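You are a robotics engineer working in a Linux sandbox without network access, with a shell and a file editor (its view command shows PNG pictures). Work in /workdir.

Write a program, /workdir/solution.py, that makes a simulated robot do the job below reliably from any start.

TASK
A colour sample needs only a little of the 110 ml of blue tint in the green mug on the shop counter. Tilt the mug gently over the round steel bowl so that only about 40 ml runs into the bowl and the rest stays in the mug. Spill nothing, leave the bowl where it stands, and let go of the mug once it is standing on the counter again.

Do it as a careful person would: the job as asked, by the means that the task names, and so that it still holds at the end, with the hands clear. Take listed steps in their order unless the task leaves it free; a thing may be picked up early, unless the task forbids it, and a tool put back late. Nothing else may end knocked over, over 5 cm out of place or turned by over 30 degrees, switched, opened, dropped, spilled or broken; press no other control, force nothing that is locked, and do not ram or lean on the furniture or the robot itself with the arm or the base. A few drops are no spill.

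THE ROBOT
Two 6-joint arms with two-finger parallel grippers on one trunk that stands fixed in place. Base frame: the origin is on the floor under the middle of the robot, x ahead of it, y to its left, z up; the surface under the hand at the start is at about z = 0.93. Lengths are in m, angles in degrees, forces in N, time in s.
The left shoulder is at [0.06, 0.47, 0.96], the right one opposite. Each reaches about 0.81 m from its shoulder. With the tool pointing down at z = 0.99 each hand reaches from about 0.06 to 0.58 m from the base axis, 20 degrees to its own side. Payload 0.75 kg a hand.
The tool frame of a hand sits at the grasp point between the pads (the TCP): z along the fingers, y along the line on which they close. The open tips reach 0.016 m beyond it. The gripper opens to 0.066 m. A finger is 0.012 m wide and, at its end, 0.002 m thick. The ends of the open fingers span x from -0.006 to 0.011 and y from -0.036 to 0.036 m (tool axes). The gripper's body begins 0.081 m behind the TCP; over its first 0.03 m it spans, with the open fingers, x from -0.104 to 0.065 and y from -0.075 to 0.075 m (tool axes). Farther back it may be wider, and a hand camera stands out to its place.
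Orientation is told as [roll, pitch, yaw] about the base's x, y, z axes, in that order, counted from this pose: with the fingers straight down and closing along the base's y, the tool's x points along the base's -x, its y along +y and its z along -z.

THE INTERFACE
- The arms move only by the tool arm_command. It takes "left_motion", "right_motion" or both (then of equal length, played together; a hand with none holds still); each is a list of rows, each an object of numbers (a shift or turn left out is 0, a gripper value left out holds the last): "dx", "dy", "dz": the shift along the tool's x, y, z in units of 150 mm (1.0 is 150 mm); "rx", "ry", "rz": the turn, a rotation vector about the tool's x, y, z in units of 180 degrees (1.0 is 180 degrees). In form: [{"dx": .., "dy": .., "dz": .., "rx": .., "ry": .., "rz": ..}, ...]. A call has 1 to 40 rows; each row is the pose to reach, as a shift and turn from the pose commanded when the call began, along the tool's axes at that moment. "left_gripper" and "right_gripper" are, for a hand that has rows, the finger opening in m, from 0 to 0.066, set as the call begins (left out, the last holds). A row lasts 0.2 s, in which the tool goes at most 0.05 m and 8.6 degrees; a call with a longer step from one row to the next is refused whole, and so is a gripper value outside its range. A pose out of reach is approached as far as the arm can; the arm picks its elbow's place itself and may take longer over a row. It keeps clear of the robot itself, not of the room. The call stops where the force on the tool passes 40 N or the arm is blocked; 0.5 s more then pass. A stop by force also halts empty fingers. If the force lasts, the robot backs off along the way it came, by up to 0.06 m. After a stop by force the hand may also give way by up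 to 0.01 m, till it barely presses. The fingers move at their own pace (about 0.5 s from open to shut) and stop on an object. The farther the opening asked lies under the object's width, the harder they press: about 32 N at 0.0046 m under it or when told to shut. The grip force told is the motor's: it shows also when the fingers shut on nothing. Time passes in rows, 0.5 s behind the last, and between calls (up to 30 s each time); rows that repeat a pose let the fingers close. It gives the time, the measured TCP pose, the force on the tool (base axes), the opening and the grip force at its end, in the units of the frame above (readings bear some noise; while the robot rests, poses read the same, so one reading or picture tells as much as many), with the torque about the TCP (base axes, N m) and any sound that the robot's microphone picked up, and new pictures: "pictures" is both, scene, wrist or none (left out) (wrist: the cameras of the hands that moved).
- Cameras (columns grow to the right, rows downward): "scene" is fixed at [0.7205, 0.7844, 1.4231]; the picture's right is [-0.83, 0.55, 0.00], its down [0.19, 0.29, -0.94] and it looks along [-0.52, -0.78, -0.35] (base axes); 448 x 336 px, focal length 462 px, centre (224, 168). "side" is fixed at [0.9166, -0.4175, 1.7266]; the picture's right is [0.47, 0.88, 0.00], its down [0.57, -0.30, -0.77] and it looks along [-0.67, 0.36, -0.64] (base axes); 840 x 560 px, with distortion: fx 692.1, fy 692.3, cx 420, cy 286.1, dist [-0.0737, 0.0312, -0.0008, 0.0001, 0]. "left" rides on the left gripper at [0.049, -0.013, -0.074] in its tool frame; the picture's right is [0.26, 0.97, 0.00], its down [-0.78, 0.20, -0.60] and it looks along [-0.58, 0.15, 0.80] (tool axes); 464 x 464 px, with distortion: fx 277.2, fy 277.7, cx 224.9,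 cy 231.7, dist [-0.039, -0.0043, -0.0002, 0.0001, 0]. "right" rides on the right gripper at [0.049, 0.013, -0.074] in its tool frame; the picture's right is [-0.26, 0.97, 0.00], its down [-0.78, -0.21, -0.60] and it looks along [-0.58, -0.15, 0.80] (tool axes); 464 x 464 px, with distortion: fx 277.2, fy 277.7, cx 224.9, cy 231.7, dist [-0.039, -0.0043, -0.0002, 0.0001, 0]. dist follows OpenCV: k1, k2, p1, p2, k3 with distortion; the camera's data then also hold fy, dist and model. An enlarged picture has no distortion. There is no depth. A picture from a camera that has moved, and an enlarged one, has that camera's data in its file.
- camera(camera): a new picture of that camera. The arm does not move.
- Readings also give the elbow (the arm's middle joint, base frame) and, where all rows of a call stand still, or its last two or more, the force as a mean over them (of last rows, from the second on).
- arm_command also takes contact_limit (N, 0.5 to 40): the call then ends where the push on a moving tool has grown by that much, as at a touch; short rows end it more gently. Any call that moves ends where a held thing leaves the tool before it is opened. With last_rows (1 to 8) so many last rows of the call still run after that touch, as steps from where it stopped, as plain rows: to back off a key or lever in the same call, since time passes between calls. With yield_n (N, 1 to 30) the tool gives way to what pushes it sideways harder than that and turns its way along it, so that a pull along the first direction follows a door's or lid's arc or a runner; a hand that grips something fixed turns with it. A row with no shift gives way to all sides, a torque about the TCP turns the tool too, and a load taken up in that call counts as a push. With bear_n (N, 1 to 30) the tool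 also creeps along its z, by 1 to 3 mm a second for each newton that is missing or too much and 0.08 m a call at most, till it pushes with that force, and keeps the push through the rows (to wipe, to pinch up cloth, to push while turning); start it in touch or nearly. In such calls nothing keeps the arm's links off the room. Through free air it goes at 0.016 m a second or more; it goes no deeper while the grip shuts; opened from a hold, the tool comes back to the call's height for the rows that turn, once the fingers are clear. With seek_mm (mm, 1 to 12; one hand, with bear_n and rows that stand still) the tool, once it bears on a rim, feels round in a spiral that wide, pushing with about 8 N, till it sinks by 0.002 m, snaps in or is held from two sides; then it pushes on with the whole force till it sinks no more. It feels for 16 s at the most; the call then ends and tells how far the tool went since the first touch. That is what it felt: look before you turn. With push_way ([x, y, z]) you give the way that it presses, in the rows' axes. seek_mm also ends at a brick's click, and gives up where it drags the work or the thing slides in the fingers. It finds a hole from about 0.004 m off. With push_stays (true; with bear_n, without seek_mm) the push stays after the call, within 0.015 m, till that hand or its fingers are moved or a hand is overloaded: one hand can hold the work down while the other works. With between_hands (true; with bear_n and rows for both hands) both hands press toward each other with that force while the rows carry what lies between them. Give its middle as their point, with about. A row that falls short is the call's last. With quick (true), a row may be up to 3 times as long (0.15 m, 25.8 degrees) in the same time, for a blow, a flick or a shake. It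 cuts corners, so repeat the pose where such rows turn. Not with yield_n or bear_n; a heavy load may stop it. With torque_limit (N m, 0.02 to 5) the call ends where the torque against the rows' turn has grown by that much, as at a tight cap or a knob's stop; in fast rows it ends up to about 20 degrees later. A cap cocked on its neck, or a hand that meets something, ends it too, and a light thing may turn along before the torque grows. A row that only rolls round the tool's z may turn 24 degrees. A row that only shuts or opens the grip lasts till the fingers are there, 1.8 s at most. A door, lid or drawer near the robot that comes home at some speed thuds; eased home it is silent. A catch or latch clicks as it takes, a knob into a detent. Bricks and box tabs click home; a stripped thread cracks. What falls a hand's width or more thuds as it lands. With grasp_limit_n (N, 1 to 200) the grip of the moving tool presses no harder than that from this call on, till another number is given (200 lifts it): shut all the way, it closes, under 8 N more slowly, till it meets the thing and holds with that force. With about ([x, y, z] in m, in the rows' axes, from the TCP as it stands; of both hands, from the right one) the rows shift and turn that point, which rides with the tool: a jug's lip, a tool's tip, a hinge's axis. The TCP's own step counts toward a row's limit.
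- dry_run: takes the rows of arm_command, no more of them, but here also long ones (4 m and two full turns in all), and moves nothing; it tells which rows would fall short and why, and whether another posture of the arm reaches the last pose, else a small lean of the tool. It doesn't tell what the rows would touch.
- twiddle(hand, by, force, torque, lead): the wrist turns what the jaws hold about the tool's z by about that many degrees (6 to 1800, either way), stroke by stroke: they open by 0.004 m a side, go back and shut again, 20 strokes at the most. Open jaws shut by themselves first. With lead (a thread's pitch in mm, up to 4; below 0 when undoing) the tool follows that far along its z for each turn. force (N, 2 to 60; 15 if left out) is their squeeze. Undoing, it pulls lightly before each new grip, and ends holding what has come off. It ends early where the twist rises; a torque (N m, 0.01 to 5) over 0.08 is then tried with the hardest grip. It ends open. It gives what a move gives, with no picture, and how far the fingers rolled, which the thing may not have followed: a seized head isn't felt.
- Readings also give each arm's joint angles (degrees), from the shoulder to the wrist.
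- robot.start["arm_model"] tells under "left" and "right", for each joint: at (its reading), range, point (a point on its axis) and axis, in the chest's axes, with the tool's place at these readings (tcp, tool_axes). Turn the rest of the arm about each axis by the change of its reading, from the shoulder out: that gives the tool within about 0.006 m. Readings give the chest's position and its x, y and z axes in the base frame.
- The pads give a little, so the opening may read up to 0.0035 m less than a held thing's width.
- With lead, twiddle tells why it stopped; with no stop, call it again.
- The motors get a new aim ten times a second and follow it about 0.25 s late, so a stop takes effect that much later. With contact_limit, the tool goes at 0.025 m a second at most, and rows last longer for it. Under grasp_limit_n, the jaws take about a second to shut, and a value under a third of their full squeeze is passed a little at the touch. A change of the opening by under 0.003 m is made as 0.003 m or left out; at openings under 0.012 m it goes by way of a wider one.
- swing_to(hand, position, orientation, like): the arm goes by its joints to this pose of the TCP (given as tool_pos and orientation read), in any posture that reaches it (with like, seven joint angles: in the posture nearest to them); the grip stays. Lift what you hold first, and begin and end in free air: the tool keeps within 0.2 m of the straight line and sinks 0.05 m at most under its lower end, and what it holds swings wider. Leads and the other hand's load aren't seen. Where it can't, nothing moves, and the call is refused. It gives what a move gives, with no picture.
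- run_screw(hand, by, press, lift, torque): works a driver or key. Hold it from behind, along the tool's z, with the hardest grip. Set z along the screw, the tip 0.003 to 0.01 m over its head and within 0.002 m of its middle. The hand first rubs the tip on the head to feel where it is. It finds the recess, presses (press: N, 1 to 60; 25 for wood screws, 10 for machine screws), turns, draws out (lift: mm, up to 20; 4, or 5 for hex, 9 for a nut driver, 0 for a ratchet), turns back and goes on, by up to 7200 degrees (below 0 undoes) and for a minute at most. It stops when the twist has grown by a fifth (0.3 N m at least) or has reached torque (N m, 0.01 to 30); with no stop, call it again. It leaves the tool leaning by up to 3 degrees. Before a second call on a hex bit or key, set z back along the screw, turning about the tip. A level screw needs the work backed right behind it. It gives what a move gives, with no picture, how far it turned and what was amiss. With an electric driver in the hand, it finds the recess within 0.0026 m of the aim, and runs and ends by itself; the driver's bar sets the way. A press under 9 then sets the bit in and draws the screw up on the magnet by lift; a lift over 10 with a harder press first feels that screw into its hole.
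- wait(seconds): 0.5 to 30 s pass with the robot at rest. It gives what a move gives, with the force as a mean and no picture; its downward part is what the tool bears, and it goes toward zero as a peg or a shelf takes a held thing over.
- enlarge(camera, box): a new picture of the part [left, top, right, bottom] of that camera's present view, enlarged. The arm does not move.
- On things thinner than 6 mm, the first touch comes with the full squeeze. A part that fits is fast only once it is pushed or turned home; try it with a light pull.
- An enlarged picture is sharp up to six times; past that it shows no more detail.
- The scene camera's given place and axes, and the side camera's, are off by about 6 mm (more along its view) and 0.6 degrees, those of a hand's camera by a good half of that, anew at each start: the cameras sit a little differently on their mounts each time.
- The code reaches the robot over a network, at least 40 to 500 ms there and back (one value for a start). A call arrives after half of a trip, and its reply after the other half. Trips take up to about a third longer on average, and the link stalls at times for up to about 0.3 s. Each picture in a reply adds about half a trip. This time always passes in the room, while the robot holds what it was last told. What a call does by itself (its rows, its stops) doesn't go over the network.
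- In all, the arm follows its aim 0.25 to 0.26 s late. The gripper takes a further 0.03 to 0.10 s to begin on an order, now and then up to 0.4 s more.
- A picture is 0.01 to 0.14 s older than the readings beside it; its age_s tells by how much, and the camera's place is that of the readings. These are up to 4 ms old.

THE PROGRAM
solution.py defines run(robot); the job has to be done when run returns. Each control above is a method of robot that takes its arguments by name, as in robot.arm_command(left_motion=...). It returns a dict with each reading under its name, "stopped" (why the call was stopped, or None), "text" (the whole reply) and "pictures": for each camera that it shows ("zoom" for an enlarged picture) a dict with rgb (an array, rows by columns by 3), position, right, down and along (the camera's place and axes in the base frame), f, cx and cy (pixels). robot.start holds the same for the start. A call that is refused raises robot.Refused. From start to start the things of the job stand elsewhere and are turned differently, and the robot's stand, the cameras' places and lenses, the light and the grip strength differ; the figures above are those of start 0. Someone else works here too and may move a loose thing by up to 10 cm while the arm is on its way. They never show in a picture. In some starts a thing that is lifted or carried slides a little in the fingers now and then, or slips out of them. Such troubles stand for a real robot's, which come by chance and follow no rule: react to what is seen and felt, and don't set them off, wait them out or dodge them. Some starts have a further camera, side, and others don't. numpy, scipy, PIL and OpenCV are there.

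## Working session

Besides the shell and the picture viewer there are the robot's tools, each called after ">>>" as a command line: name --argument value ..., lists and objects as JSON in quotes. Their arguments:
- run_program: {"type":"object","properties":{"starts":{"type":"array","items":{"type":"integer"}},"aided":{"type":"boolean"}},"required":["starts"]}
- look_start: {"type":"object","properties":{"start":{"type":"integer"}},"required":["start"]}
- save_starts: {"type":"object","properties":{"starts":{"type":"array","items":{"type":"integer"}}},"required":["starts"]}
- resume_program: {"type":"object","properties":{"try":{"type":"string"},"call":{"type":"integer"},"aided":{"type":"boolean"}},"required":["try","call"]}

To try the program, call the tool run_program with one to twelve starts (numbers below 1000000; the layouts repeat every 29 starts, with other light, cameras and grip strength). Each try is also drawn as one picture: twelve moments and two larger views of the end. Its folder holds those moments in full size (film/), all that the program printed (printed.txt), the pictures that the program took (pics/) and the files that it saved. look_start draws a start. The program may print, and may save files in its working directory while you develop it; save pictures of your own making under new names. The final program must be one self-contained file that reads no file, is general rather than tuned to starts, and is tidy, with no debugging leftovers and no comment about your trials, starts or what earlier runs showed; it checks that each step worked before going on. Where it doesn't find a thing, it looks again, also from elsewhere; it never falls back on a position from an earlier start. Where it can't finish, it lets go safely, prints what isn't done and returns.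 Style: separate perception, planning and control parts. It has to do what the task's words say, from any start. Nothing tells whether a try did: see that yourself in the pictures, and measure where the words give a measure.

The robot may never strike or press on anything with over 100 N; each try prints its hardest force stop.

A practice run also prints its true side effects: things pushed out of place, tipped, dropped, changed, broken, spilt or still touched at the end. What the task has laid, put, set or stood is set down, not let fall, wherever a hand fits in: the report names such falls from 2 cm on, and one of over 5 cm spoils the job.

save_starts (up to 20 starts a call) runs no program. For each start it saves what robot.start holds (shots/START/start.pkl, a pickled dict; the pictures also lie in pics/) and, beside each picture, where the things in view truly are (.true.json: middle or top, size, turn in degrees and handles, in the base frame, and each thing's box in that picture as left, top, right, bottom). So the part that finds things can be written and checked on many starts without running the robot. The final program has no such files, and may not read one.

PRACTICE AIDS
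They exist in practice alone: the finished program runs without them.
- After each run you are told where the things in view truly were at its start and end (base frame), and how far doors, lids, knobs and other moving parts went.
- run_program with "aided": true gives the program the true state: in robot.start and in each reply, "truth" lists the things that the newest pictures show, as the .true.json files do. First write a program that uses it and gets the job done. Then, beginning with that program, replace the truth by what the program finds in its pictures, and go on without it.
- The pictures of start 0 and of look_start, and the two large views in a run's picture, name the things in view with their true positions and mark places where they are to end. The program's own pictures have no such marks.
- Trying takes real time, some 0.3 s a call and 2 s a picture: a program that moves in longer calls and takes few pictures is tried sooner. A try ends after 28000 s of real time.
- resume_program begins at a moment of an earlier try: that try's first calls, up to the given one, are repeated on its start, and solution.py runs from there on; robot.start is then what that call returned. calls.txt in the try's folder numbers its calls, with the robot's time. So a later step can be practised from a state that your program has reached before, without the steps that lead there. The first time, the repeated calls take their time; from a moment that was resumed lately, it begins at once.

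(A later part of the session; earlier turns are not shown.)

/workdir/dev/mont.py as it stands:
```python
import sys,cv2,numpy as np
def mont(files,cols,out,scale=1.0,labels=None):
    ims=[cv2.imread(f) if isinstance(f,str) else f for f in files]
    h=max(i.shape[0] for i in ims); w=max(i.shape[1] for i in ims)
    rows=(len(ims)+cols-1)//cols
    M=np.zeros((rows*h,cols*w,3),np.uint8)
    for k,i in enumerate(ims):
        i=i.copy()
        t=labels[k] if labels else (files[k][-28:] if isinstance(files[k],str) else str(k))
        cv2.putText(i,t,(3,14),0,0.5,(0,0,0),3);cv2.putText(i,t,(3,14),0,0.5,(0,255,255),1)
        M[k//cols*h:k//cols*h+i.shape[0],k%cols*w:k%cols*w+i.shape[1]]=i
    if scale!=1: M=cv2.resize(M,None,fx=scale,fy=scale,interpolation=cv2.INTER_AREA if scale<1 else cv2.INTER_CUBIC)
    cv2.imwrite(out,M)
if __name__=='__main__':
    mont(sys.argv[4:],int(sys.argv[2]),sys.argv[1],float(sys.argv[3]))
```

>>> run_program --starts '[116,117,123,124,132,136,137,139,142,143]' --aided true

```text
start 116: the program ran to its end; ended at 165 s after 103 calls; force stops 0; side effects: none; picture: runs/019_start116/film.png
truly, at the start (base frame, m): mug middle [0.403, 0.245, 0.977], turned 70.0 degrees; cleaner bowl middle [0.437, -0.097, 0.965], turned 26.0 degrees; button blank middle [0.563, -0.46, 0.937], turned 0.0 degrees; button blank middle [0.563, -0.4, 0.937], turned 0.0 degrees; coat button middle [0.56, -0.59, 0.937], turned 0.0 degrees; blank dish middle [0.585, -0.425, 0.941], turned 90.0 degrees; wool cone middle [0.575, 0.203, 0.99], turned 0.0 degrees; coat button middle [0.56, -0.63, 0.937], turned 0.0 degrees; leather disc middle [0.606, -0.46, 0.935], turned 0.0 degrees; leather disc middle [0.606, -0.4, 0.935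], turned 0.0 degrees; wool cone middle [0.575, 0.318, 0.99], turned 0.0 degrees; coat button middle [0.56, -0.67, 0.937], turned 0.0 degrees; coat button middle [0.61, -0.59, 0.937], turned 0.0 degrees; button dish middle [0.585, -0.65, 0.941], turned 90.0 degrees; coat button middle [0.61, -0.63, 0.937], turned 0.0 degrees; coat button middle [0.56, -0.71, 0.937], turned 0.0 degrees
truly, at the end (base frame, m): mug middle [0.404, 0.245, 0.977], turned 75.0 degrees; cleaner bowl middle [0.437, -0.097, 0.965], turned 26.0 degrees; button blank middle [0.563, -0.46, 0.937], turned 0.0 degrees
truly, parts that move: ribbon meter crank turns from 0 (shut) to 360 (open) degrees: -0 at the start, -0 to -0 on the way, -0 at the end; wool winder crank turns from 0 (shut) to 360 (open) degrees: -0 at the start, -0 to -0 on the way, -0 at the end; ribbon meter turntable turns from 0 (shut) to 360 (open) degrees: -0 at the start, -0 to -0 on the way, -0 at the end; wool winder turntable turns from 0 (shut) to 360 (open) degrees: -0 at the start, -0 to -0 on the way, -0 at the end; eyelet press lever turns from 0 (shut) to 55 (open) degrees: -0 at the start, -0 to -0 on the way, -0 at the end; eyelet press ram slides from 0 (shut) to 37 (open) mm: 0 at the start, 0 to 0 on the way, 0 at the end; eyelet press punch slides from 0 (shut) to 10 (open) mm: -0 at the start, -0 to -0 on the way, -0 at the end; ribbon meter zero key slides from 0 (shut) to 3 (open) mm: -0 at the start, -0 to -0 on the way, -0 at the end
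  23 mug left [0.404 0.234] hdl 70 V 110.5 rest 70.5
  23 plan left score 6.2 az 70 False
  60 stance lip 125 heading 160 inset 24 [49. 55. 61. 68. 74.]
  84 V 70.1 tilt 69.6 head 1.5
 155 mug left [0.401 0.234] hdl 76 V 70.5 rest 70.5
Done: about 40 ml of 40 ml have been poured.

start 117: the program ran to its end; ended at 385 s after 225 calls; force stops 0; side effects: none; picture: runs/019_start117/film.png
truly, at the start (base frame, m): mug middle [0.407, 0.217, 0.977], turned 71.0 degrees; cleaner bowl middle [0.38, -0.138, 0.965], turned 128.0 degrees; button blank middle [0.563, -0.46, 0.937], turned 0.0 degrees; button blank middle [0.563, -0.4, 0.937], turned 0.0 degrees; coat button middle [0.56, -0.59, 0.937], turned 0.0 degrees; blank dish middle [0.585, -0.425, 0.941], turned 90.0 degrees; coat button middle [0.56, -0.63, 0.937], turned 0.0 degrees; leather disc middle [0.606, -0.46, 0.935], turned 0.0 degrees; leather disc middle [0.606, -0.4, 0.935], turned 0.0 degrees; coat button middle [0.56, -0.67, 0.937], turned 0.0 degrees; coat button middle [0.61, -0.59, 0.937], turned 0.0 degrees; button dish middle [0.585, -0.65, 0.941], turned 90.0 degrees; wool cone middle [0.632, 0.215, 0.99], turned 0.0 degrees; coat button middle [0.61, -0.63, 0.937], turned 0.0 degrees; wool cone middle [0.632, 0.1, 0.99], turned 0.0 degrees; coat button middle [0.56, -0.71, 0.937], turned 0.0 degrees
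truly, at the end (base frame, m): mug middle [0.356, 0.019, 0.977], turned 54.0 degrees; cleaner bowl middle [0.38, -0.138, 0.965], turned 128.0 degrees
truly, parts that move: ribbon meter crank turns from 0 (shut) to 360 (open) degrees: -0 at the start, -0 to -0 on the way, -0 at the end; wool winder crank turns from 0 (shut) to 360 (open) degrees: -0 at the start, -0 to -0 on the way, -0 at the end; ribbon meter turntable turns from 0 (shut) to 360 (open) degrees: -0 at the start, -0 to -0 on the way, -0 at the end; wool winder turntable turns from 0 (shut) to 360 (open) degrees: -0 at the start, -0 to -0 on the way, -0 at the end; eyelet press lever turns from 0 (shut) to 55 (open) degrees: -0 at the start, -0 to -0 on the way, -0 at the end; eyelet press ram slides from 0 (shut) to 37 (open) mm: 0 at the start, 0 to 0 on the way, 0 at the end; eyelet press punch slides from 0 (shut) to 10 (open) mm: -0 at the start, -0 to -0 on the way, -0 at the end
  26 mug left [0.392 0.207] hdl 74 V 110.5 rest 70.5
  26 plan left score 7.8 az -70 (array([0.356, 0.044]), 70)
 159 mug left [0.354 0.05 ] hdl 74 V 109.2 rest 69.2
 174 mug right [0.358 0.036] hdl 72 V 109.6 rest 69.6
 174 plan right score 13.4 az -130 False
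 204 BOWL MOVED [ 0.365 -0.115  1.   ]
Beginning anew: the mug could not be brought over the bowl.
 253 mug left [0.335 0.035] hdl 64 V 75.6 rest 35.6
 269 mug right [0.343 0.024] hdl 64 V 110.0 rest 70.0
 269 plan right score 13.4 az -130 False
 300 BOWL HIDDEN [ 0.377 -0.143  1.   ]
 314 stance lip -153 heading 130 inset 0 [49. 56. 62. 68. 74.]
 334 V 69.2 tilt 68.3 head 0.2
 375 mug right [0.345 0.003] hdl 56 V 65.6 rest 70.0
Done: about 44 ml of 40 ml have been poured.

start 123: the program ran to its end; ended at 210 s after 130 calls; force stops 0; side effects: none; picture: runs/019_start123/film.png
truly, at the start (base frame, m): mug middle [0.512, 0.189, 0.977], turned 84.0 degrees; cleaner bowl middle [0.436, -0.102, 0.965], turned -34.0 degrees; coat button middle [0.66, -0.49, 0.937], turned 0.0 degrees; coat button middle [0.66, -0.53, 0.937], turned 0.0 degrees; ribbon reel middle [0.675, 0.516, 0.944], turned 0.0 degrees; coat button middle [0.66, -0.57, 0.937], turned 0.0 degrees; ribbon reel middle [0.675, 0.401, 0.944], turned 0.0 degrees; button blank middle [0.663, -0.36, 0.937], turned 0.0 degrees; coat button middle [0.66, -0.61, 0.937], turned 0.0 degrees
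truly, at the end (base frame, m): mug middle [0.419, 0.195, 0.977], turned 89.0 degrees; cleaner bowl middle [0.436, -0.102, 0.965], turned -34.0 degrees
truly, parts that move: wool winder crank turns from 0 (shut) to 360 (open) degrees: -0 at the start, -0 to -0 on the way, -0 at the end; wool winder turntable turns from 0 (shut) to 360 (open) degrees: -0 at the start, -0 to -0 on the way, -0 at the end; ribbon meter crank turns from 0 (shut) to 360 (open) degrees: -0 at the start, -0 to -0 on the way, -0 at the end; eyelet press lever turns from 0 (shut) to 55 (open) degrees: -0 at the start, -0 to -0 on the way, -0 at the end
  25 mug left [0.501 0.173] hdl 88 V 108.3 rest 68.3
  25 plan left score 4.7 az -80 (array([0.413, 0.173]), 90)
 106 mug left [0.407 0.172] hdl 92 V 108.1 rest 68.1
 106 plan left score 7.2 az 60 False
 148 stance lip 125 heading 160 inset 24 [50. 56. 62. 68. 74.]
 163 V 69.0 tilt 67.0 head -1.1
 199 mug left [0.409 0.179] hdl 92 V 70.4 rest 68.1
Done: about 38 ml of 40 ml have been poured.

start 124: the program ran to its end; ended at 160 s after 106 calls; force stops 1, the hardest at 40 N; side effects: mug is still touched; picture: runs/019_start124/film.png
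truly, at the start (base frame, m): mug middle [0.384, 0.174, 0.977], turned -103.0 degrees; cleaner bowl middle [0.314, -0.211, 0.965], turned -93.0 degrees; button blank middle [0.563, -0.45, 0.937], turned 0.0 degrees; button blank middle [0.563, -0.51, 0.937], turned 0.0 degrees; ribbon reel middle [0.575, 0.477, 0.944], turned 0.0 degrees; blank dish middle [0.585, -0.475, 0.941], turned 90.0 degrees; ribbon reel middle [0.575, 0.362, 0.944], turned 0.0 degrees; leather disc middle [0.606, -0.45, 0.935], turned 0.0 degrees; coat button middle [0.56, -0.64, 0.937], turned 0.0 degrees; leather disc middle [0.606, -0.51, 0.935], turned 0.0 degrees; leather luggage tag middle [0.57, -0.295, 0.931], turned 90.0 degrees; coat button middle [0.56, -0.68, 0.937], turned 0.0 degrees; wool cone middle [0.575, 0.217, 0.99], turned 0.0 degrees; coat button middle [0.61, -0.64, 0.937], turned 0.0 degrees; coat button middle [0.56, -0.72, 0.937], turned 0.0 degrees; button dish middle [0.585, -0.7, 0.941], turned 90.0 degrees
truly, at the end (base frame, m): mug middle [0.145, -0.235, 0.884], turned 132.0 degrees; cleaner bowl middle [0.314, -0.211, 0.965], turned -93.0 degrees; leather luggage tag middle [0.57, -0.295, 0.931], turned 90.0 degrees
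truly, parts that move: ribbon meter crank turns from 0 (shut) to 360 (open) degrees: -0 at the start, -0 to -0 on the way, -0 at the end; ribbon meter zero key slides from 0 (shut) to 3 (open) mm: -0 at the start, -0 to -0 on the way, -0 at the end; ribbon meter turntable turns from 0 (shut) to 360 (open) degrees: -0 at the start, -0 to -0 on the way, -0 at the end; wool winder crank turns from 0 (shut) to 360 (open) degrees: -0 at the start, -0 to -0 on the way, -0 at the end; ribbon pinch lever turns from 0 (shut) to 60 (open) degrees: 0 at the start, 0 to 0 on the way, 0 at the end; wool winder turntable turns from 0 (shut) to 360 (open) degrees: -0 at the start, -0 to -0 on the way, -0 at the end
  26 mug left [0.39  0.193] hdl -102 V 106.8 rest 66.8
  26 plan left score 7.8 az 110 (array([0.287, 0.042]), -100)
  93 mug left [0.29  0.043] hdl -102 V 106.4 rest 66.4
 108 mug right [0.282 0.04 ] hdl -102 V 106.0 rest 66.0
 108 plan right score 14.2 az 100 False
 128 BOWL HIDDEN [ 0.309 -0.22   1.   ]
Beginning anew: the mug could not be brought over the bowl.
While freeing the hand, the right arm was stopped: stopped in row 10 (right hand): the force on the tool passed its limit at 40 N 
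Traceback (most recent call last):
  File "solution.py", line 1289, in run
    done = self.work_round()
  File "solution.py", line 1266, in work_round
    self.pour(hand)
    ~~~~~~~~~^^^^^^
  File "solution.py", line 1229, in pour
    stance = self.stage(hand, tilts)
  File "solution.py", line 1338, in g
    o=f(*a,**k); after(o,*a,**k); return o
  File "solution.py", line 1219, in stage
    raise Trouble("the mug could not be brought over the bowl")
<run_path>.Trouble: the mug could not be brought over the bowl

During handling of the above exception, another exception occurred:

Traceback (most recent call last):
  File "solution.py", line 1370, in run
    with contextlib.redirect_stdout(f): j.run()
                                        ~~~~~^^
  File "solution.py", line 1292, in run
    self.free_hands()
    ~~~~~~~~~~~~~~~^^
  File "solution.py", line 1277, in free_hands
    hand.grip(0.0)
    ~~~~~~~~~^^^^^
  File "solution.py", line 905, in grip
    self.play(np.tile(self.aim + self.lost_lead, (5, 1)), opening)
    ~~~~~~~~~^^^^^^^^^^^^^^^^^^^^^^^^^^^^^^^^^^^^^^^^^^^^^^^^^^^^^
  File "solution.py", line 864, in play
    reply = self.robot.arm_command(**order)
  File "solution.py", line 1318, in g
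    o=f(**k)
Refused: row 1 steps farther than a row can; nothing moved

start 132: the program ran to its end; ended at 217 s after 132 calls; force stops 0; side effects: none; picture: runs/019_start132/film.png
truly, at the start (base frame, m): mug middle [0.332, 0.042, 0.977], turned -42.0 degrees; cleaner bowl middle [0.302, -0.202, 0.965], turned 171.0 degrees; ribbon reel middle [0.531, 0.475, 0.944], turned 0.0 degrees; ribbon reel middle [0.531, 0.36, 0.944], turned 0.0 degrees; wool cone middle [0.531, 0.215, 0.99], turned 0.0 degrees; leather luggage tag middle [0.57, -0.245, 0.931], turned 90.0 degrees; brass eyelet middle [0.585, -0.124, 0.936], turned 0.0 degrees; eyelet dish middle [0.585, -0.1, 0.941], turned 90.0 degrees; brass eyelet middle [0.585, -0.078, 0.936], turned 0.0 degrees; button blank middle [0.563, -0.4, 0.937], turned 0.0 degrees; wool cone middle [0.531, 0.1, 0.99], turned 0.0 degrees
truly, at the end (base frame, m): mug middle [0.329, -0.013, 0.977], turned -43.0 degrees; cleaner bowl middle [0.302, -0.202, 0.965], turned 171.0 degrees; ribbon reel middle [0.531, 0.475, 0.944], turned 0.0 degrees; ribbon reel middle [0.531, 0.36, 0.944], turned 0.0 degrees
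truly, parts that move: wool winder crank turns from 0 (shut) to 360 (open) degrees: -0 at the start, -0 to -0 on the way, -0 at the end
  29 mug left [0.327 0.061] hdl -44 V 84.6 rest 44.6
  29 plan left score 7.8 az 100 (array([0.322, 0.007]), -40)
  80 mug left [0.323 0.008] hdl -44 V 84.2 rest 44.2
  95 mug right [ 0.31  -0.005] hdl -48 V 82.1 rest 42.1
  95 plan right score 12.7 az -60 False
 125 BOWL HIDDEN [ 0.301 -0.211  1.   ]
 141 stance lip -155 heading 150 inset 0 [55. 61. 67. 74. 80.]
 164 V 44.0 tilt 74.7 head 0.8
 205 mug right [ 0.312 -0.006] hdl -48 V 41.2 rest 42.1
Done: about 41 ml of 40 ml have been poured.

start 136: the program ran to its end; ended at 250 s after 134 calls; force stops 0; side effects: none; picture: runs/019_start136/film.png
truly, at the start (base frame, m): mug middle [0.365, 0.187, 0.977], turned 66.0 degrees; cleaner bowl middle [0.447, -0.209, 0.965], turned 54.0 degrees; ribbon reel middle [0.542, 0.525, 0.944], turned 0.0 degrees; ribbon reel middle [0.542, 0.41, 0.944], turned 0.0 degrees; wool cone middle [0.542, 0.265, 0.99], turned 0.0 degrees; coat button middle [0.61, -0.54, 0.937], turned 0.0 degrees; button blank middle [0.613, -0.41, 0.937], turned 0.0 degrees; coat button middle [0.61, -0.58, 0.937], turned 0.0 degrees; button blank middle [0.613, -0.35, 0.937], turned 0.0 degrees; coat button middle [0.61, -0.62, 0.937], turned 0.0 degrees; blank dish middle [0.635, -0.375, 0.941], turned 90.0 degrees; button dish middle [0.635, -0.6, 0.941], turned 90.0 degrees; leather disc middle [0.656, -0.41, 0.935], turned 0.0 degrees; coat button middle [0.61, -0.66, 0.937], turned 0.0 degrees; coat button middle [0.66, -0.54, 0.937], turned 0.0 degrees; coat button middle [0.66, -0.58, 0.937], turned 0.0 degrees
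truly, at the end (base frame, m): mug middle [0.369, 0.06, 0.977], turned 67.0 degrees; cleaner bowl middle [0.447, -0.209, 0.965], turned 54.0 degrees; ribbon reel middle [0.542, 0.525, 0.944], turned 0.0 degrees; ribbon reel middle [0.542, 0.41, 0.944], turned 0.0 degrees
truly, parts that move: wool winder crank turns from 0 (shut) to 360 (open) degrees: -0 at the start, -0 to -0 on the way, -0 at the end; ribbon meter crank turns from 0 (shut) to 360 (open) degrees: -0 at the start, -0 to -0 on the way, -0 at the end; eyelet press lever turns from 0 (shut) to 55 (open) degrees: -0 at the start, -0 to -0 on the way, -0 at the end; eyelet press ram slides from 0 (shut) to 37 (open) mm: 0 at the start, 0 to 0 on the way, 0 at the end; eyelet press punch slides from 0 (shut) to 10 (open) mm: -0 at the start, -0 to -0 on the way, -0 at the end; button press lever turns from 0 (shut) to 55 (open) degrees: -0 at the start, -0 to -0 on the way, -0 at the end
  29 mug left [0.364 0.175] hdl 64 V 90.6 rest 50.6
  29 plan left score 7.8 az -60 (array([0.364, 0.044]), 60)
 101 mug left [0.367 0.044] hdl 66 V 90.4 rest 50.4
 116 mug right [0.362 0.043] hdl 68 V 89.7 rest 49.7
 116 plan right score 12.4 az -130 False
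 147 BOWL HIDDEN [ 0.447 -0.219  1.   ]
 167 stance lip -153 heading 130 inset 0 [53. 60. 66. 72. 78.]
 191 V 51.5 tilt 72.8 head 0.7
 238 mug right [0.362 0.045] hdl 68 V 50.9 rest 49.7
Done: about 39 ml of 40 ml have been poured.

start 137: the program ran to its end; ended at 340 s after 209 calls; force stops 0; side effects: none; picture: runs/019_start137/film.png
truly, at the start (base frame, m): mug middle [0.495, 0.131, 0.977], turned -172.0 degrees; cleaner bowl middle [0.464, -0.108, 0.965], turned 130.0 degrees; ribbon reel middle [0.632, 0.46, 0.944], turned 0.0 degrees; wool cone middle [0.632, 0.315, 0.99], turned 0.0 degrees; ribbon reel middle [0.632, 0.575, 0.944], turned 0.0 degrees; coat button middle [0.66, -0.49, 0.937], turned 0.0 degrees; coat button middle [0.66, -0.53, 0.937], turned 0.0 degrees; coat button middle [0.66, -0.57, 0.937], turned 0.0 degrees; button blank middle [0.663, -0.36, 0.937], turned 0.0 degrees; coat button middle [0.66, -0.61, 0.937], turned 0.0 degrees
truly, at the end (base frame, m): mug middle [0.429, 0.137, 0.977], turned -172.0 degrees; cleaner bowl middle [0.464, -0.108, 0.965], turned 130.0 degrees
truly, parts that move: wool winder crank turns from 0 (shut) to 360 (open) degrees: -0 at the start, -0 to -0 on the way, -0 at the end; wool winder turntable turns from 0 (shut) to 360 (open) degrees: -0 at the start, -0 to -0 on the way, -0 at the end; ribbon meter crank turns from 0 (shut) to 360 (open) degrees: -0 at the start, -0 to -0 on the way, -0 at the end; eyelet press punch slides from 0 (shut) to 10 (open) mm: -0 at the start, -0 to -0 on the way, -0 at the end; eyelet press ram slides from 0 (shut) to 37 (open) mm: 0 at the start, 0 to 0 on the way, 0 at the end
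  22 mug left [0.516 0.132] hdl -172 V 109.7 rest 69.7
Beginning anew: no arm reaches both the mug and the bowl.
  39 mug left [0.516 0.132] hdl -170 V 109.4 rest 69.4
Beginning anew: no arm reaches both the mug and the bowl.
  55 mug left [0.516 0.132] hdl -170 V 109.6 rest 69.6
Beginning anew: no arm reaches both the mug and the bowl.
  71 mug left [0.516 0.132] hdl -170 V 109.5 rest 69.5
  71 plan left score 0.2 az -170 (array([0.443, 0.132]), -170)
 133 mug left [0.445 0.132] hdl -172 V 110.5 rest 70.5
Beginning anew: no arm reaches both the mug and the bowl.
 148 mug left [0.445 0.132] hdl -172 V 110.6 rest 70.6
Beginning anew: no arm reaches both the mug and the bowl.
 164 mug left [0.445 0.132] hdl -172 V 110.4 rest 70.4
 164 plan left score 0.2 az -70 False
Beginning anew: the mug could not be brought over the bowl.
 209 mug left [0.447 0.134] hdl -172 V 110.1 rest 70.1
Beginning anew: no arm reaches both the mug and the bowl.
 225 mug left [0.447 0.134] hdl -172 V 110.3 rest 70.3
Beginning anew: no arm reaches both the mug and the bowl.
 241 mug left [0.447 0.134] hdl -172 V 110.2 rest 70.2
 241 plan left score 0.0 az -70 False
Beginning anew: the mug could not be brought over the bowl.
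 285 mug left [0.449 0.135] hdl -172 V 110.1 rest 70.1
Beginning anew: no arm reaches both the mug and the bowl.
 300 mug left [0.449 0.135] hdl -172 V 110.4 rest 70.4
 300 plan left score 0.1 az -70 False
Beginning anew: the mug could not be brought over the bowl.
Not done: about 0 ml of 40 ml have been poured.

start 139: the program ran to its end; ended at 144 s after 97 calls; force stops 0; side effects: none; picture: runs/019_start139/film.png
truly, at the start (base frame, m): mug middle [0.479, 0.159, 0.977], turned 47.0 degrees; cleaner bowl middle [0.442, -0.108, 0.965], turned -47.0 degrees; button blank middle [0.563, -0.46, 0.937], turned 0.0 degrees; button blank middle [0.563, -0.4, 0.937], turned 0.0 degrees; coat button middle [0.56, -0.59, 0.937], turned 0.0 degrees; blank dish middle [0.585, -0.425, 0.941], turned 90.0 degrees; coat button middle [0.56, -0.63, 0.937], turned 0.0 degrees; leather disc middle [0.606, -0.46, 0.935], turned 0.0 degrees; leather disc middle [0.606, -0.4, 0.935], turned 0.0 degrees; ribbon reel middle [0.626, 0.475, 0.944], turned 0.0 degrees; coat button middle [0.56, -0.67, 0.937], turned 0.0 degrees; coat button middle [0.61, -0.59, 0.937], turned 0.0 degrees; button dish middle [0.585, -0.65, 0.941], turned 90.0 degrees; ribbon reel middle [0.626, 0.36, 0.944], turned 0.0 degrees; coat button middle [0.61, -0.63, 0.937], turned 0.0 degrees; coat button middle [0.56, -0.71, 0.937], turned 0.0 degrees
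truly, at the end (base frame, m): mug middle [0.444, 0.034, 0.977], turned -3.0 degrees; cleaner bowl middle [0.442, -0.108, 0.965], turned -47.0 degrees; button blank middle [0.563, -0.46, 0.937], turned 0.0 degrees; button blank middle [0.563, -0.4, 0.937], turned 0.0 degrees
truly, parts that move: ribbon meter crank turns from 0 (shut) to 360 (open) degrees: -0 at the start, -0 to -0 on the way, -0 at the end; wool winder crank turns from 0 (shut) to 360 (open) degrees: -0 at the start, -0 to -0 on the way, -0 at the end; wool winder turntable turns from 0 (shut) to 360 (open) degrees: -0 at the start, -0 to -0 on the way, -0 at the end; ribbon meter turntable turns from 0 (shut) to 360 (open) degrees: -0 at the start, -0 to -0 on the way, -0 at the end; ribbon meter zero key slides from 0 (shut) to 3 (open) mm: -0 at the start, -0 to -0 on the way, -0 at the end; eyelet press lever turns from 0 (shut) to 55 (open) degrees: -0 at the start, -0 to -0 on the way, -0 at the end; eyelet press ram slides from 0 (shut) to 37 (open) mm: 0 at the start, 0 to 0 on the way, 0 at the end; eyelet press punch slides from 0 (shut) to 10 (open) mm: -0 at the start, -0 to -0 on the way, -0 at the end
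  23 mug left [0.473 0.148] hdl 48 V 82.0 rest 42.0
  23 plan left score 7.1 az 60 False
  41 BOWL MOVED [ 0.457 -0.102  1.   ]
  53 BOWL MOVED [ 0.444 -0.115  1.   ]
  58 stance lip 125 heading 160 inset 24 [55. 61. 67. 74. 80.]
  84 V 45.7 tilt 76.1 head 2.3
Beginning anew: the tint does not show in the held mug.
 131 mug left [0.431 0.034] hdl -4 V 37.6 rest 42.0
 131 plan left score 6.8 az 70 False
Done: about 44 ml of 40 ml have been poured.

start 142: the program ran to its end; ended at 266 s after 154 calls; force stops 0; side effects: none; picture: runs/019_start142/film.png
truly, at the start (base frame, m): mug middle [0.439, 0.321, 0.977], turned -74.0 degrees; cleaner bowl middle [0.435, -0.165, 0.965], turned 33.0 degrees; button blank middle [0.613, -0.46, 0.937], turned 0.0 degrees; button blank middle [0.613, -0.4, 0.937], turned 0.0 degrees; coat button middle [0.61, -0.59, 0.937], turned 0.0 degrees; wool cone middle [0.625, 0.219, 0.99], turned 0.0 degrees; blank dish middle [0.635, -0.425, 0.941], turned 90.0 degrees; coat button middle [0.61, -0.63, 0.937], turned 0.0 degrees; leather disc middle [0.656, -0.46, 0.935], turned 0.0 degrees; wool cone middle [0.625, 0.334, 0.99], turned 0.0 degrees; leather disc middle [0.656, -0.4, 0.935], turned 0.0 degrees; coat button middle [0.61, -0.67, 0.937], turned 0.0 degrees; coat button middle [0.66, -0.59, 0.937], turned 0.0 degrees; button dish middle [0.635, -0.65, 0.941], turned 90.0 degrees
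truly, at the end (base frame, m): mug middle [0.399, -0.019, 0.977], turned -128.0 degrees; cleaner bowl middle [0.435, -0.165, 0.965], turned 33.0 degrees
truly, parts that move: ribbon meter crank turns from 0 (shut) to 360 (open) degrees: -0 at the start, -0 to -0 on the way, -0 at the end; ribbon meter zero key slides from 0 (shut) to 3 (open) mm: -0 at the start, -0 to -0 on the way, -0 at the end; ribbon meter turntable turns from 0 (shut) to 360 (open) degrees: -0 at the start, -0 to -0 on the way, -0 at the end; ribbon pinch lever turns from 0 (shut) to 60 (open) degrees: 0 at the start, 0 to 0 on the way, 0 at the end; wool winder crank turns from 0 (shut) to 360 (open) degrees: -0 at the start, -0 to -0 on the way, -0 at the end; wool winder turntable turns from 0 (shut) to 360 (open) degrees: -0 at the start, -0 to -0 on the way, -0 at the end; eyelet press lever turns from 0 (shut) to 55 (open) degrees: -0 at the start, -0 to -0 on the way, -0 at the end; eyelet press ram slides from 0 (shut) to 37 (open) mm: 0 at the start, 0 to 0 on the way, 0 at the end
  63 mug left [0.436 0.34 ] hdl -78 V 78.0 rest 38.0
  63 plan left score 7.5 az 180 (array([0.409, 0.   ]), -120)
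 132 mug left [0.412 0.002] hdl -126 V 80.2 rest 40.2
 146 mug right [ 0.412 -0.002] hdl -124 V 80.3 rest 40.3
 146 plan right score 13.5 az 60 False
 189 stance lip -155 heading 130 inset 0 [55. 61. 68. 74. 81.]
 213 V 40.4 tilt 76.1 head 1.2
 255 mug right [ 0.413 -0.   ] hdl -128 V 35.6 rest 40.3
Done: about 45 ml of 40 ml have been poured.

start 143: the program ran to its end; ended at 237 s after 139 calls; force stops 0; side effects: none; picture: runs/019_start143/film.png
truly, at the start (base frame, m): mug middle [0.511, 0.129, 0.977], turned 50.0 degrees; cleaner bowl middle [0.403, -0.138, 0.965], turned -62.0 degrees; button blank middle [0.613, -0.45, 0.937], turned 0.0 degrees; button blank middle [0.613, -0.51, 0.937], turned 0.0 degrees; blank dish middle [0.635, -0.475, 0.941], turned 90.0 degrees; coat button middle [0.61, -0.64, 0.937], turned 0.0 degrees; leather disc middle [0.656, -0.45, 0.935], turned 0.0 degrees; leather disc middle [0.656, -0.51, 0.935], turned 0.0 degrees; ribbon reel middle [0.67, 0.425, 0.944], turned 0.0 degrees; leather luggage tag middle [0.62, -0.295, 0.931], turned 90.0 degrees; coat button middle [0.61, -0.68, 0.937], turned 0.0 degrees
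truly, at the end (base frame, m): mug middle [0.385, 0.026, 0.977], turned 37.0 degrees; cleaner bowl middle [0.403, -0.138, 0.965], turned -62.0 degrees
truly, parts that move: ribbon meter crank turns from 0 (shut) to 360 (open) degrees: -0 at the start, -0 to -0 on the way, -0 at the end; wool winder crank turns from 0 (shut) to 360 (open) degrees: -0 at the start, -0 to -0 on the way, -0 at the end; wool winder turntable turns from 0 (shut) to 360 (open) degrees: -0 at the start, -0 to -0 on the way, -0 at the end; ribbon meter turntable turns from 0 (shut) to 360 (open) degrees: -0 at the start, -0 to -0 on the way, -0 at the end; eyelet press lever turns from 0 (shut) to 55 (open) degrees: -0 at the start, -0 to -0 on the way, -0 at the end
  27 mug left [0.498 0.119] hdl 48 V 108.0 rest 68.0
  27 plan left score 7.7 az 60 (array([0.379, 0.031]), 40)
  83 mug left [0.377 0.031] hdl 38 V 108.1 rest 68.1
  98 mug right [0.372 0.011] hdl 42 V 108.1 rest 68.1
  98 plan right score 13.4 az -110 False
 132 BOWL MOVED [ 0.408 -0.165  1.   ]
 145 BOWL MOVED [ 0.399 -0.144  1.   ]
 151 stance lip -153 heading 130 inset 0 [50. 56. 62. 68. 74.]
 183 V 69.7 tilt 73.0 head 4.5
 226 mug right [ 0.366 -0.   ] hdl 38 V 65.6 rest 68.1
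Done: about 43 ml of 40 ml have been poured.
```

```bash
cd /workdir; sed -n '/108 plan/,/Traceback/p' runs/019_start124/full.txt | cut -c1-150; tail -22 runs/019_start124/calls.txt | cut -c1-220
```

```text
 108 plan right score 14.2 az 100 False
 111   servo [ 2. -0. 11.] lean 3.3 F27
 114   servo [ 2. -0. -0.] lean 3.4 F9
 116   servo [ 2. -1. -2.] lean 2.9 F9
 118   servo [ 0.  0. -0.] lean 3.0 F15
 120   hold r33.7 d21.5 lean 22.7/2.6 az104 w8.3 tilt 4.6 true 1 F14 q [ 58  29  61  16  69 147]
 122   hold r34.9 d19.8 lean 9.9/-2.3 az98 w5.0 tilt 13.9 true 13 F30 q [ 58  31  55  13  75 149]
 128   hold r35.5 d18.5 lean 9.0/-1.6 az97 w5.0 tilt 4.5 true 1 F35 q [ 59  51  13  10 107 155]
 128 BOWL HIDDEN [ 0.309 -0.22   1.   ]
Beginning anew: the mug could not be brought over the bowl.
 132   hold r35.4 d18.6 lean 9.1/-1.6 az97 w5.0 tilt 4.5 true 1 F8 q [ 59  52  12  10 108 155]
 136   hold r35.2 d19.3 lean 9.4/-1.9 az97 w5.0 tilt 4.3 true 3 F4 q [ 60  52  17  14 111 121]
 140   hold r35.2 d19.1 lean 9.5/-1.7 az97 w5.0 tilt 3.2 true 4 F14 q [ 62  53  13  12 118  89]
 142   hold r35.0 d19.5 lean 9.1/-1.2 az96 w5.0 tilt 3.6 true 6 F3 q [ 65  52  17   9 120  63]
 146   hold r34.7 d19.4 lean 8.3/0.5 az93 w4.6 tilt 5.6 true 9 F23 q [ 68  49  24   2 119  28]
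 150   hold r34.7 d19.4 lean 8.3/0.5 az93 w4.3 tilt 3.7 true 9 F32 q [ 70  42  36  -1 112   3]
 154   hold r34.9 d19.4 lean 8.2/3.0 az92 w4.6 tilt 5.1 true 8 F18 q [ 71  27  61  -4  97 -31]
 157   hold r34.9 d19.4 lean 8.2/3.0 az92 w11.2 tilt 6.5 true 18 F30 q [ 71   0 110  -2  71 -60]
While freeing the hand, the right arm was stopped: stopped in row 10 (right hand): the force on the tool passed its limit at 40 N (the readings are fr
Traceback (most recent call last):
84 132.4 s enlarge
85 135.9 s arm_command
86 136.0 s enlarge
87 139.5 s arm_command
88 139.6 s enlarge
89 142.5 s arm_command
90 142.6 s enlarge
91 146.1 s arm_command
92 146.2 s enlarge
93 146.4 s enlarge
94 146.6 s enlarge
95 149.5 s arm_command
96 149.6 s enlarge
97 149.9 s enlarge
98 150.1 s enlarge
99 153.6 s arm_command
100 153.7 s enlarge
101 156.6 s arm_command
102 156.7 s enlarge
103 156.8 s enlarge
104 157.0 s enlarge
105 159.7 s arm_command
```

View /workdir/runs/019_start124/film.png

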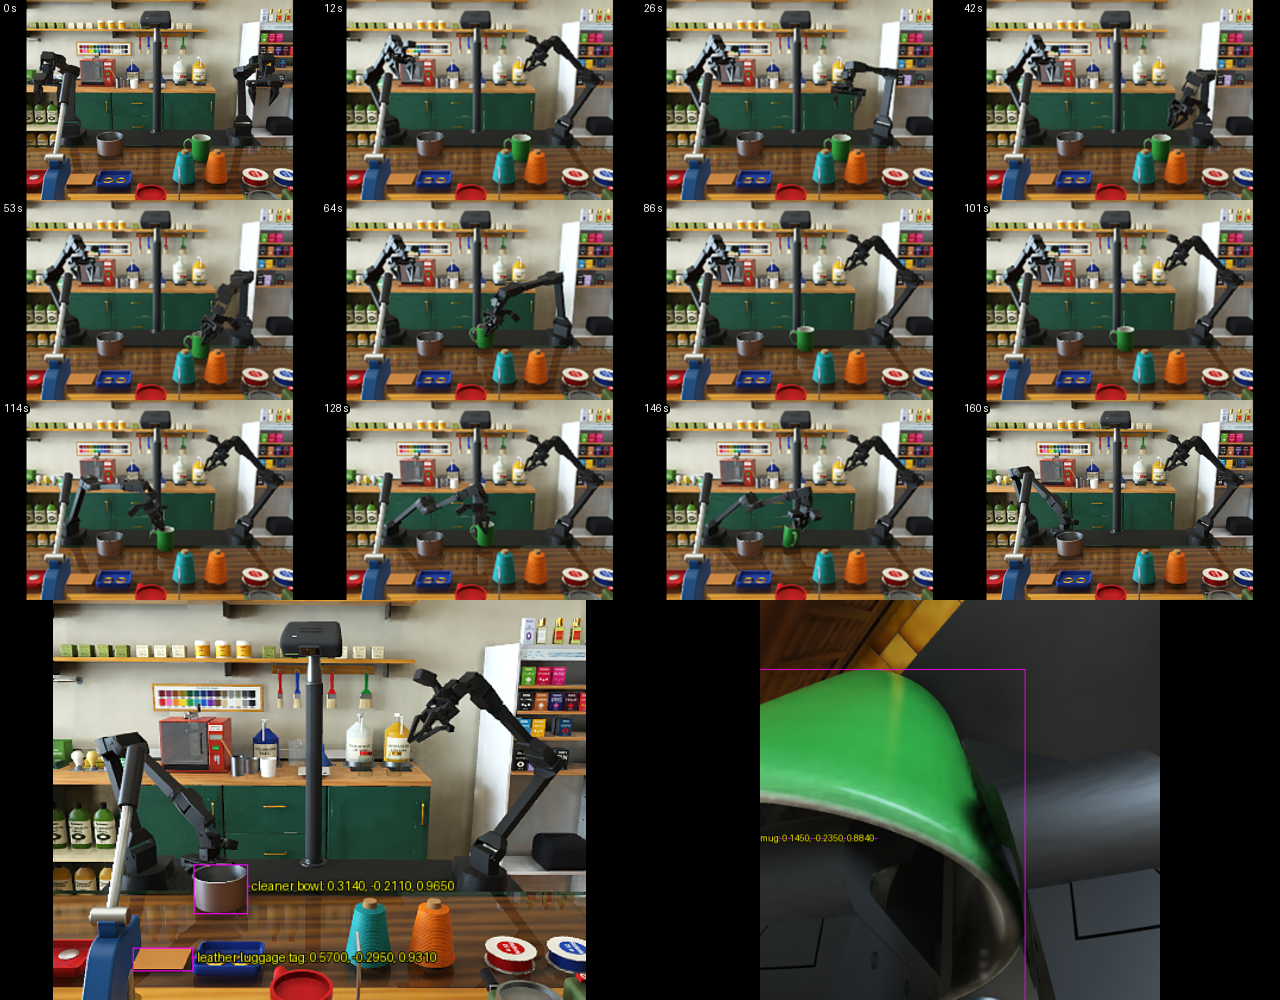

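```bash
cd /workdir; cat > dev/holds.py <<'E'
import sys,re,glob
for f in sorted(sum([glob.glob(f'/workdir/runs/{a}*/full.txt') for a in sys.argv[1:]],[])):
    cur=None; out=[]
    for l in open(f):
        w=l.split()
        if len(w)>2 and w[1]=='plan':
            if cur: out.append(cur)
            cur=[w[2][0]+w[4]+(' relay' if 'array' in l else '')]; last=None
        m=re.match(r'\s*(\d+)\s+hold r(\S+) d(\S+) lean (\S+)/(\S+) az(\S+) w(\S+) tilt (\S+)',l)
        if m and cur is not None:
            t,r,d,a,b,az,wd,tl=map(float,m.groups())
            if last is None: t0=t
            if last is None or abs(abs(a)-last[0])>2 or abs(d-last[1])>1.5:
                cur.append('%+.0fs:%.0f/%.0f w%.1f@%.0f'%(t-t0,abs(a),d,wd,tl)); last=(abs(a),d)
    if cur: out.append(cur)
    for c in out: print(f.split('/')[-2][4:],' '.join(c))
E
python3 dev/holds.py 017 018 019
```

```text
start14 l13.3 +0s:23/21 w8.1@4 +3s:18/20 w6.7@9
start29 l8.7 +0s:24/20 w8.4@4
start4 l7.8 relay +0s:23/18 w7.0@0 +3s:19/18 w6.1@6
start4 r13.6 +0s:24/20 w8.3@2
start4 r13.6 +0s:24/20 w8.3@1
start4 r13.6 +0s:24/20 w8.3@1
start4 r13.6 +0s:24/20 w7.7@2 +3s:17/18 w5.8@7
start4 r13.6 +0s:24/19 w8.0@1
start4 r13.6 +0s:23/20 w7.7@1 +3s:15/18 w5.4@8
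start4 r13.6 +0s:24/19 w8.3@2
start4 r13.6 +0s:21/9 w4.8@2
start4 r11.0
start4 r11.2 +0s:22/14 w6.4@2 +2s:19/13 w6.1@9
start6 l12.5 +0s:24/21 w8.5@2 +12s:22/20 w8.3@1 +16s:17/20 w7.4@6
start26 l11.2 +0s:23/22 w8.3@1 +2s:11/20 w4.6@10 +10s:9/3 w4.1@8
start26 l11.2 +0s:23/21 w7.8@1 +2s:12/19 w4.6@8 +52s:8/18 w4.1@36
start29 l13.0 +0s:23/22 w8.9@4 +10s:20/21 w8.1@11
start5 l13.5 +0s:24/21 w8.6@2 +3s:15/19 w5.9@10 +59s:19/22 w5.5@3 +62s:14/19 w5.5@7
start116 l6.2 +0s:24/20 w8.1@4 +2s:18/19 w5.9@8
start117 l7.8 relay +0s:24/18 w8.2@7
start117 r13.4 +0s:23/20 w7.8@2 +3s:12/18 w5.1@11
start117 r13.4 +0s:23/21 w8.2@2 +2s:11/18 w4.8@11
start123 l4.7 relay +0s:23/20 w7.7@9 +3s:13/18 w4.6@14
start123 l7.2 +0s:23/20 w8.2@4
start124 l7.8 relay +0s:23/21 w8.6@0
start124 r14.2 +0s:23/22 w8.3@5 +2s:10/20 w5.0@14
start132 l7.8 relay +0s:23/20 w8.0@3
start132 r12.7 +0s:23/19 w8.0@2
start136 l7.8 relay +0s:22/20 w7.7@1 +2s:18/19 w6.0@4
start136 r12.4 +0s:24/20 w7.9@2 +38s:21/20 w7.0@69 +67s:19/19 w6.5@2
start137 l0.2 relay +0s:23/20 w8.3@1 +2s:20/20 w7.3@6
start137 l0.2 +0s:24/17 w7.6@2
start137 l0.0 +0s:24/19 w8.3@3
start137 l0.1 +0s:24/19 w7.9@3
start139 l7.1 +0s:23/21 w8.3@5 +2s:21/20 w7.6@6
start139 l6.8
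start142 l7.5 relay +0s:23/21 w7.9@3
start142 r13.5 +0s:23/21 w7.9@4 +3s:16/20 w6.0@10
start143 l7.7 relay +0s:23/19 w7.8@1
start143 r13.4 +0s:24/20 w8.2@4 +3s:21/20 w7.8@4 +68s:11/18 w4.4@15
```

```bash
cd /workdir; sed -n '/ 84 V/,$p' runs/019_start116/full.txt | cut -c1-130 | head -30; echo; sed -n '1,/159 mug/p' runs/019_start117/full.txt | cut -c1-130; sed -n '/174 plan/,/269 plan/p' runs/019_start117/full.txt | cut -c1-130;  head -3 runs/019_start142/full.txt; head -40 runs/019_start142/calls.txt | awk '{printf "%s:%s ",$2,substr($4,1,3)}'
```

```text
  84 V 70.1 tilt 69.6 head 1.5
  88   hold r34.2 d18.3 lean -17.2/-0.9 az71 w5.9 tilt 49.4 true 48 F34 q [  59   38   42  -36   46 -171]
  92   hold r34.1 d18.4 lean -17.6/-1.2 az71 w5.9 tilt 30.3 true 28 F34 q [  58   33   45  -35   74 -152]
  95   hold r34.5 d18.0 lean -17.3/-0.4 az71 w5.9 tilt 14.0 true 12 F26 q [  54   22   64  -27   79 -131]
  99   hold r34.0 d18.7 lean -17.1/-1.2 az71 w5.9 tilt 3.3 true 2 F20 q [  49   12   80  -19   81 -108]
 102   hold r34.3 d18.8 lean -17.7/-0.7 az71 w5.9 tilt 2.1 true 1 F19 q [ 45   4  92 -20  85 -84]
 155 mug left [0.401 0.234] hdl 76 V 70.5 rest 70.5
Done: about 40 ml of 40 ml have been poured.

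  15 bowl [ 0.377 -0.143  1.   ] [array([ 0.388, -0.137]), array([ 0.37 , -0.138])]
  26 mug left [0.392 0.207] hdl 74 V 110.5 rest 70.5
  26 plan left score 7.8 az -70 (array([0.356, 0.044]), 70)
  42   servo [ 5. -6.  9.] lean 4.6 F16
  45   servo [ 3.  1. -0.] lean 4.9 F7
  47   servo [ 3.  1. -2.] lean 5.0 F8
  49   servo [ 1. -0.  1.] lean 4.8 F17
  51   servo [-0. -0.  0.] lean 4.8 F11
  53   hold r34.1 d18.4 lean -23.8/2.1 az-71 w8.2 tilt 6.7 true 1 F10 q [ 25  14  85  26  73 114]
  55   hold r34.4 d18.1 lean -22.1/-0.1 az-72 w7.8 tilt 4.0 true 1 F12 q [ 26  14  83  23  76 116]
  57   hold r34.4 d18.1 lean -22.1/-0.1 az-72 w7.8 tilt 4.5 true 1 F18 q [ 26  14  80  24  79 118]
  57 bowlcheck same
  60   hold r34.4 d18.2 lean -22.1/-0.2 az-72 w7.8 tilt 1.6 true 4 F23 q [ 37  17  73  20  77 127]
  63   hold r34.4 d18.3 lean -22.1/-0.2 az-72 w7.8 tilt 0.2 true 5 F29 q [ 47  26  59  16  79 136]
  84 bowl [ 0.376 -0.143  1.   ] [array([ 0.388, -0.137]), array([ 0.37 , -0.138])]
 159 mug left [0.354 0.05 ] hdl 74 V 109.2 rest 69.2
 174 plan right score 13.4 az -130 False
 190   servo [-0. -1.  4.] lean 0.4 F28
 192   servo [ 1. -0. -2.] lean 0.3 F4
 195   servo [ 1.  0. -1.] lean 0.1 F6
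 197   hold r33.8 d20.0 lean 23.2/3.0 az-127 w7.8 tilt 1.8 true 2 F17 q [  60   29   61  -12   69 -150]
 200   hold r35.4 d17.5 lean 12.3/-2.2 az-133 w5.1 tilt 10.7 true 11 F29 q [  61   32   53  -13   76 -151]
 204   hold r35.4 d17.4 lean 12.2/-1.6 az-133 w4.8 tilt 0.6 true 0 F35 q [  58   40   35   -4   93 -154]
 204 BOWL MOVED [ 0.365 -0.115  1.   ]
Beginning anew: the mug could not be brought over the bowl.
 208   hold r35.4 d17.5 lean 12.3/-1.6 az-133 w4.8 tilt 0.7 true 0 F27 q [  57   40   35   -4   93 -154]
 228 bowl [ 0.377 -0.143  1.   ] [array([ 0.388, -0.137]), array([ 0.37 , -0.138])]
 253 mug left [0.335 0.035] hdl 64 V 75.6 rest 35.6
 269 mug right [0.343 0.024] hdl 64 V 110.0 rest 70.0
 269 plan right score 13.4 az -130 False
  15 bowl [ 0.43 -0.17  1.  ] [array([ 0.408, -0.182]), array([ 0.433, -0.169])]
  63 mug left [0.436 0.34 ] hdl -78 V 78.0 rest 38.0
  63 plan left score 7.5 az 180 (array([0.409, 0.   ]), -120)
3.8:arm 4.0:cam 4.7:enl 5.0:enl 5.3:enl 9.4:arm 9.5:cam 10.4:enl 12.6:arm 12.7:cam 13.6:enl 15.3:arm 15.4:cam 16.3:enl 18.5:arm 18.6:cam 19.8:enl 25.7:arm 25.8:cam 27.1:enl 27.4:cam 28.6:enl 34.6:arm 34.7:cam 35.4:enl 43.6:arm 43.7:cam 44.5:enl 44.7:enl 44.9:enl 45.2:cam 46.0:enl 46.2:enl 46.4:enl 54.5:arm 54.6:cam 55.4:enl 62.6:arm 62.7:cam 63.4:enl 
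```

```bash
cd /workdir; grep -l "no longer" runs/*/full.txt runs/*/printed.txt; for r in 116:112:156 117:84:160 142:18:64 117:228:254; do IFS=: read s a b <<< "$r"; echo "== $s"; awk -v a=$a -v b=$b '$2>=a && $2<=b {printf "%s@%d:%s ",$1,$2,substr($4,1,3)}' runs/019_start$s/calls.txt; echo; done; ls runs/019_start116/pics | grep png | tail -22 | tr '\n' ' '
```

```text
== 116
76@114:arm 77@115:arm 78@119:arm 79@119:cam 80@120:enl 81@120:cam 82@121:enl 83@128:arm 84@128:cam 85@128:enl 86@136:arm 87@136:cam 88@137:enl 89@137:enl 90@138:enl 91@138:cam 92@139:enl 93@139:enl 94@139:enl 95@147:arm 96@147:cam 97@148:enl 98@155:arm 99@155:cam 100@155:enl 
== 117
50@84:cam 51@85:enl 52@85:cam 53@86:enl 54@92:arm 55@92:cam 56@93:enl 57@93:enl 58@93:enl 59@94:cam 60@94:enl 61@95:enl 62@95:enl 63@102:arm 64@102:cam 65@102:enl 66@110:arm 67@110:cam 68@110:enl 69@111:enl 70@111:enl 71@111:cam 72@112:enl 73@112:enl 74@119:arm 75@119:cam 76@120:enl 77@126:arm 78@127:cam 79@127:enl 80@128:enl 81@128:enl 82@128:cam 83@129:enl 84@129:enl 85@129:enl 86@135:arm 87@135:cam 88@136:enl 89@142:arm 90@142:cam 91@143:enl 92@143:enl 93@144:enl 94@144:cam 95@144:enl 96@145:enl 97@145:enl 98@151:arm 99@151:cam 100@152:enl 101@159:arm 102@159:cam 
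== 142
15@18:arm 16@18:cam 17@19:enl 18@25:arm 19@25:cam 20@27:enl 21@27:cam 22@28:enl 23@34:arm 24@34:cam 25@35:enl 26@43:arm 27@43:cam 28@44:enl 29@44:enl 30@44:enl 31@45:cam 32@46:enl 33@46:enl 34@46:enl 35@54:arm 36@54:cam 37@55:enl 38@62:arm 39@62:cam 40@63:enl 41@63:enl 
== 117
139@228:enl 140@235:arm 141@235:cam 142@236:enl 143@236:enl 144@236:enl 145@236:cam 146@237:enl 147@237:enl 148@237:enl 149@244:arm 150@244:cam 151@245:enl 152@252:arm 153@253:cam 154@253:enl 155@254:enl 
081_zoom.png 083_zoom.png 086_zoom.png 096_left.png 097_zoom.png 098_left.png 099_zoom.png 102_left.png 103_zoom.png 106_left.png 107_zoom.png 108_zoom.png 109_zoom.png 110_left.png 111_zoom.png 112_zoom.png 113_zoom.png 116_left.png 117_zoom.png 119_left.png 121_zoom.png 122_zoom.png 
```

```bash
cd /workdir; R=runs/019_start116/pics; python3 dev/mont.py dev/m1.png 5 0.42 $R/096_left.png $R/097_zoom.png $R/106_left.png $R/107_zoom.png $R/119_left.png $(ls runs/019_start117/pics/*.png | grep -v "000_" | awk -F/ '{n=substr($4,1,3)+0; if(n>=66 && n<=86) print}' | head -10) ; cat $R/096_left.json | head -c 600; ls runs/019_start117/pics | grep png | sed -n 35,75p | tr '\n' ' '
```

```text
{"position": [0.3854, 0.253, 1.2236], "right": [0.1527, -0.9749, 0.1621], "down": [-0.9639, -0.1107, 0.2422], "along": [-0.2182, -0.1932, -0.9566], "f": 277.2, "cx": 224.9, "cy": 231.7, "fy": 277.7, "dist": [-0.039, -0.0043, -0.0002, 0.0001, 0], "model": "radial", "age_s": 0.028}069_zoom.png 070_zoom.png 071_zoom.png 072_left.png 073_zoom.png 074_zoom.png 075_zoom.png 078_left.png 079_zoom.png 082_left.png 083_zoom.png 084_zoom.png 085_zoom.png 086_left.png 087_zoom.png 088_zoom.png 091_left.png 092_zoom.png 095_left.png 096_zoom.png 097_zoom.png 098_zoom.png 099_left.png 100_zoom.png 101_zoom.png 102_zoom.png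 105_left.png 106_zoom.png 108_left.png 109_zoom.png 111_zoom.png 112_zoom.png 113_left.png 114_zoom.png 115_zoom.png 116_zoom.png 119_left.png 120_zoom.png 122_left.png 123_zoom.png 125_zoom.png 
```

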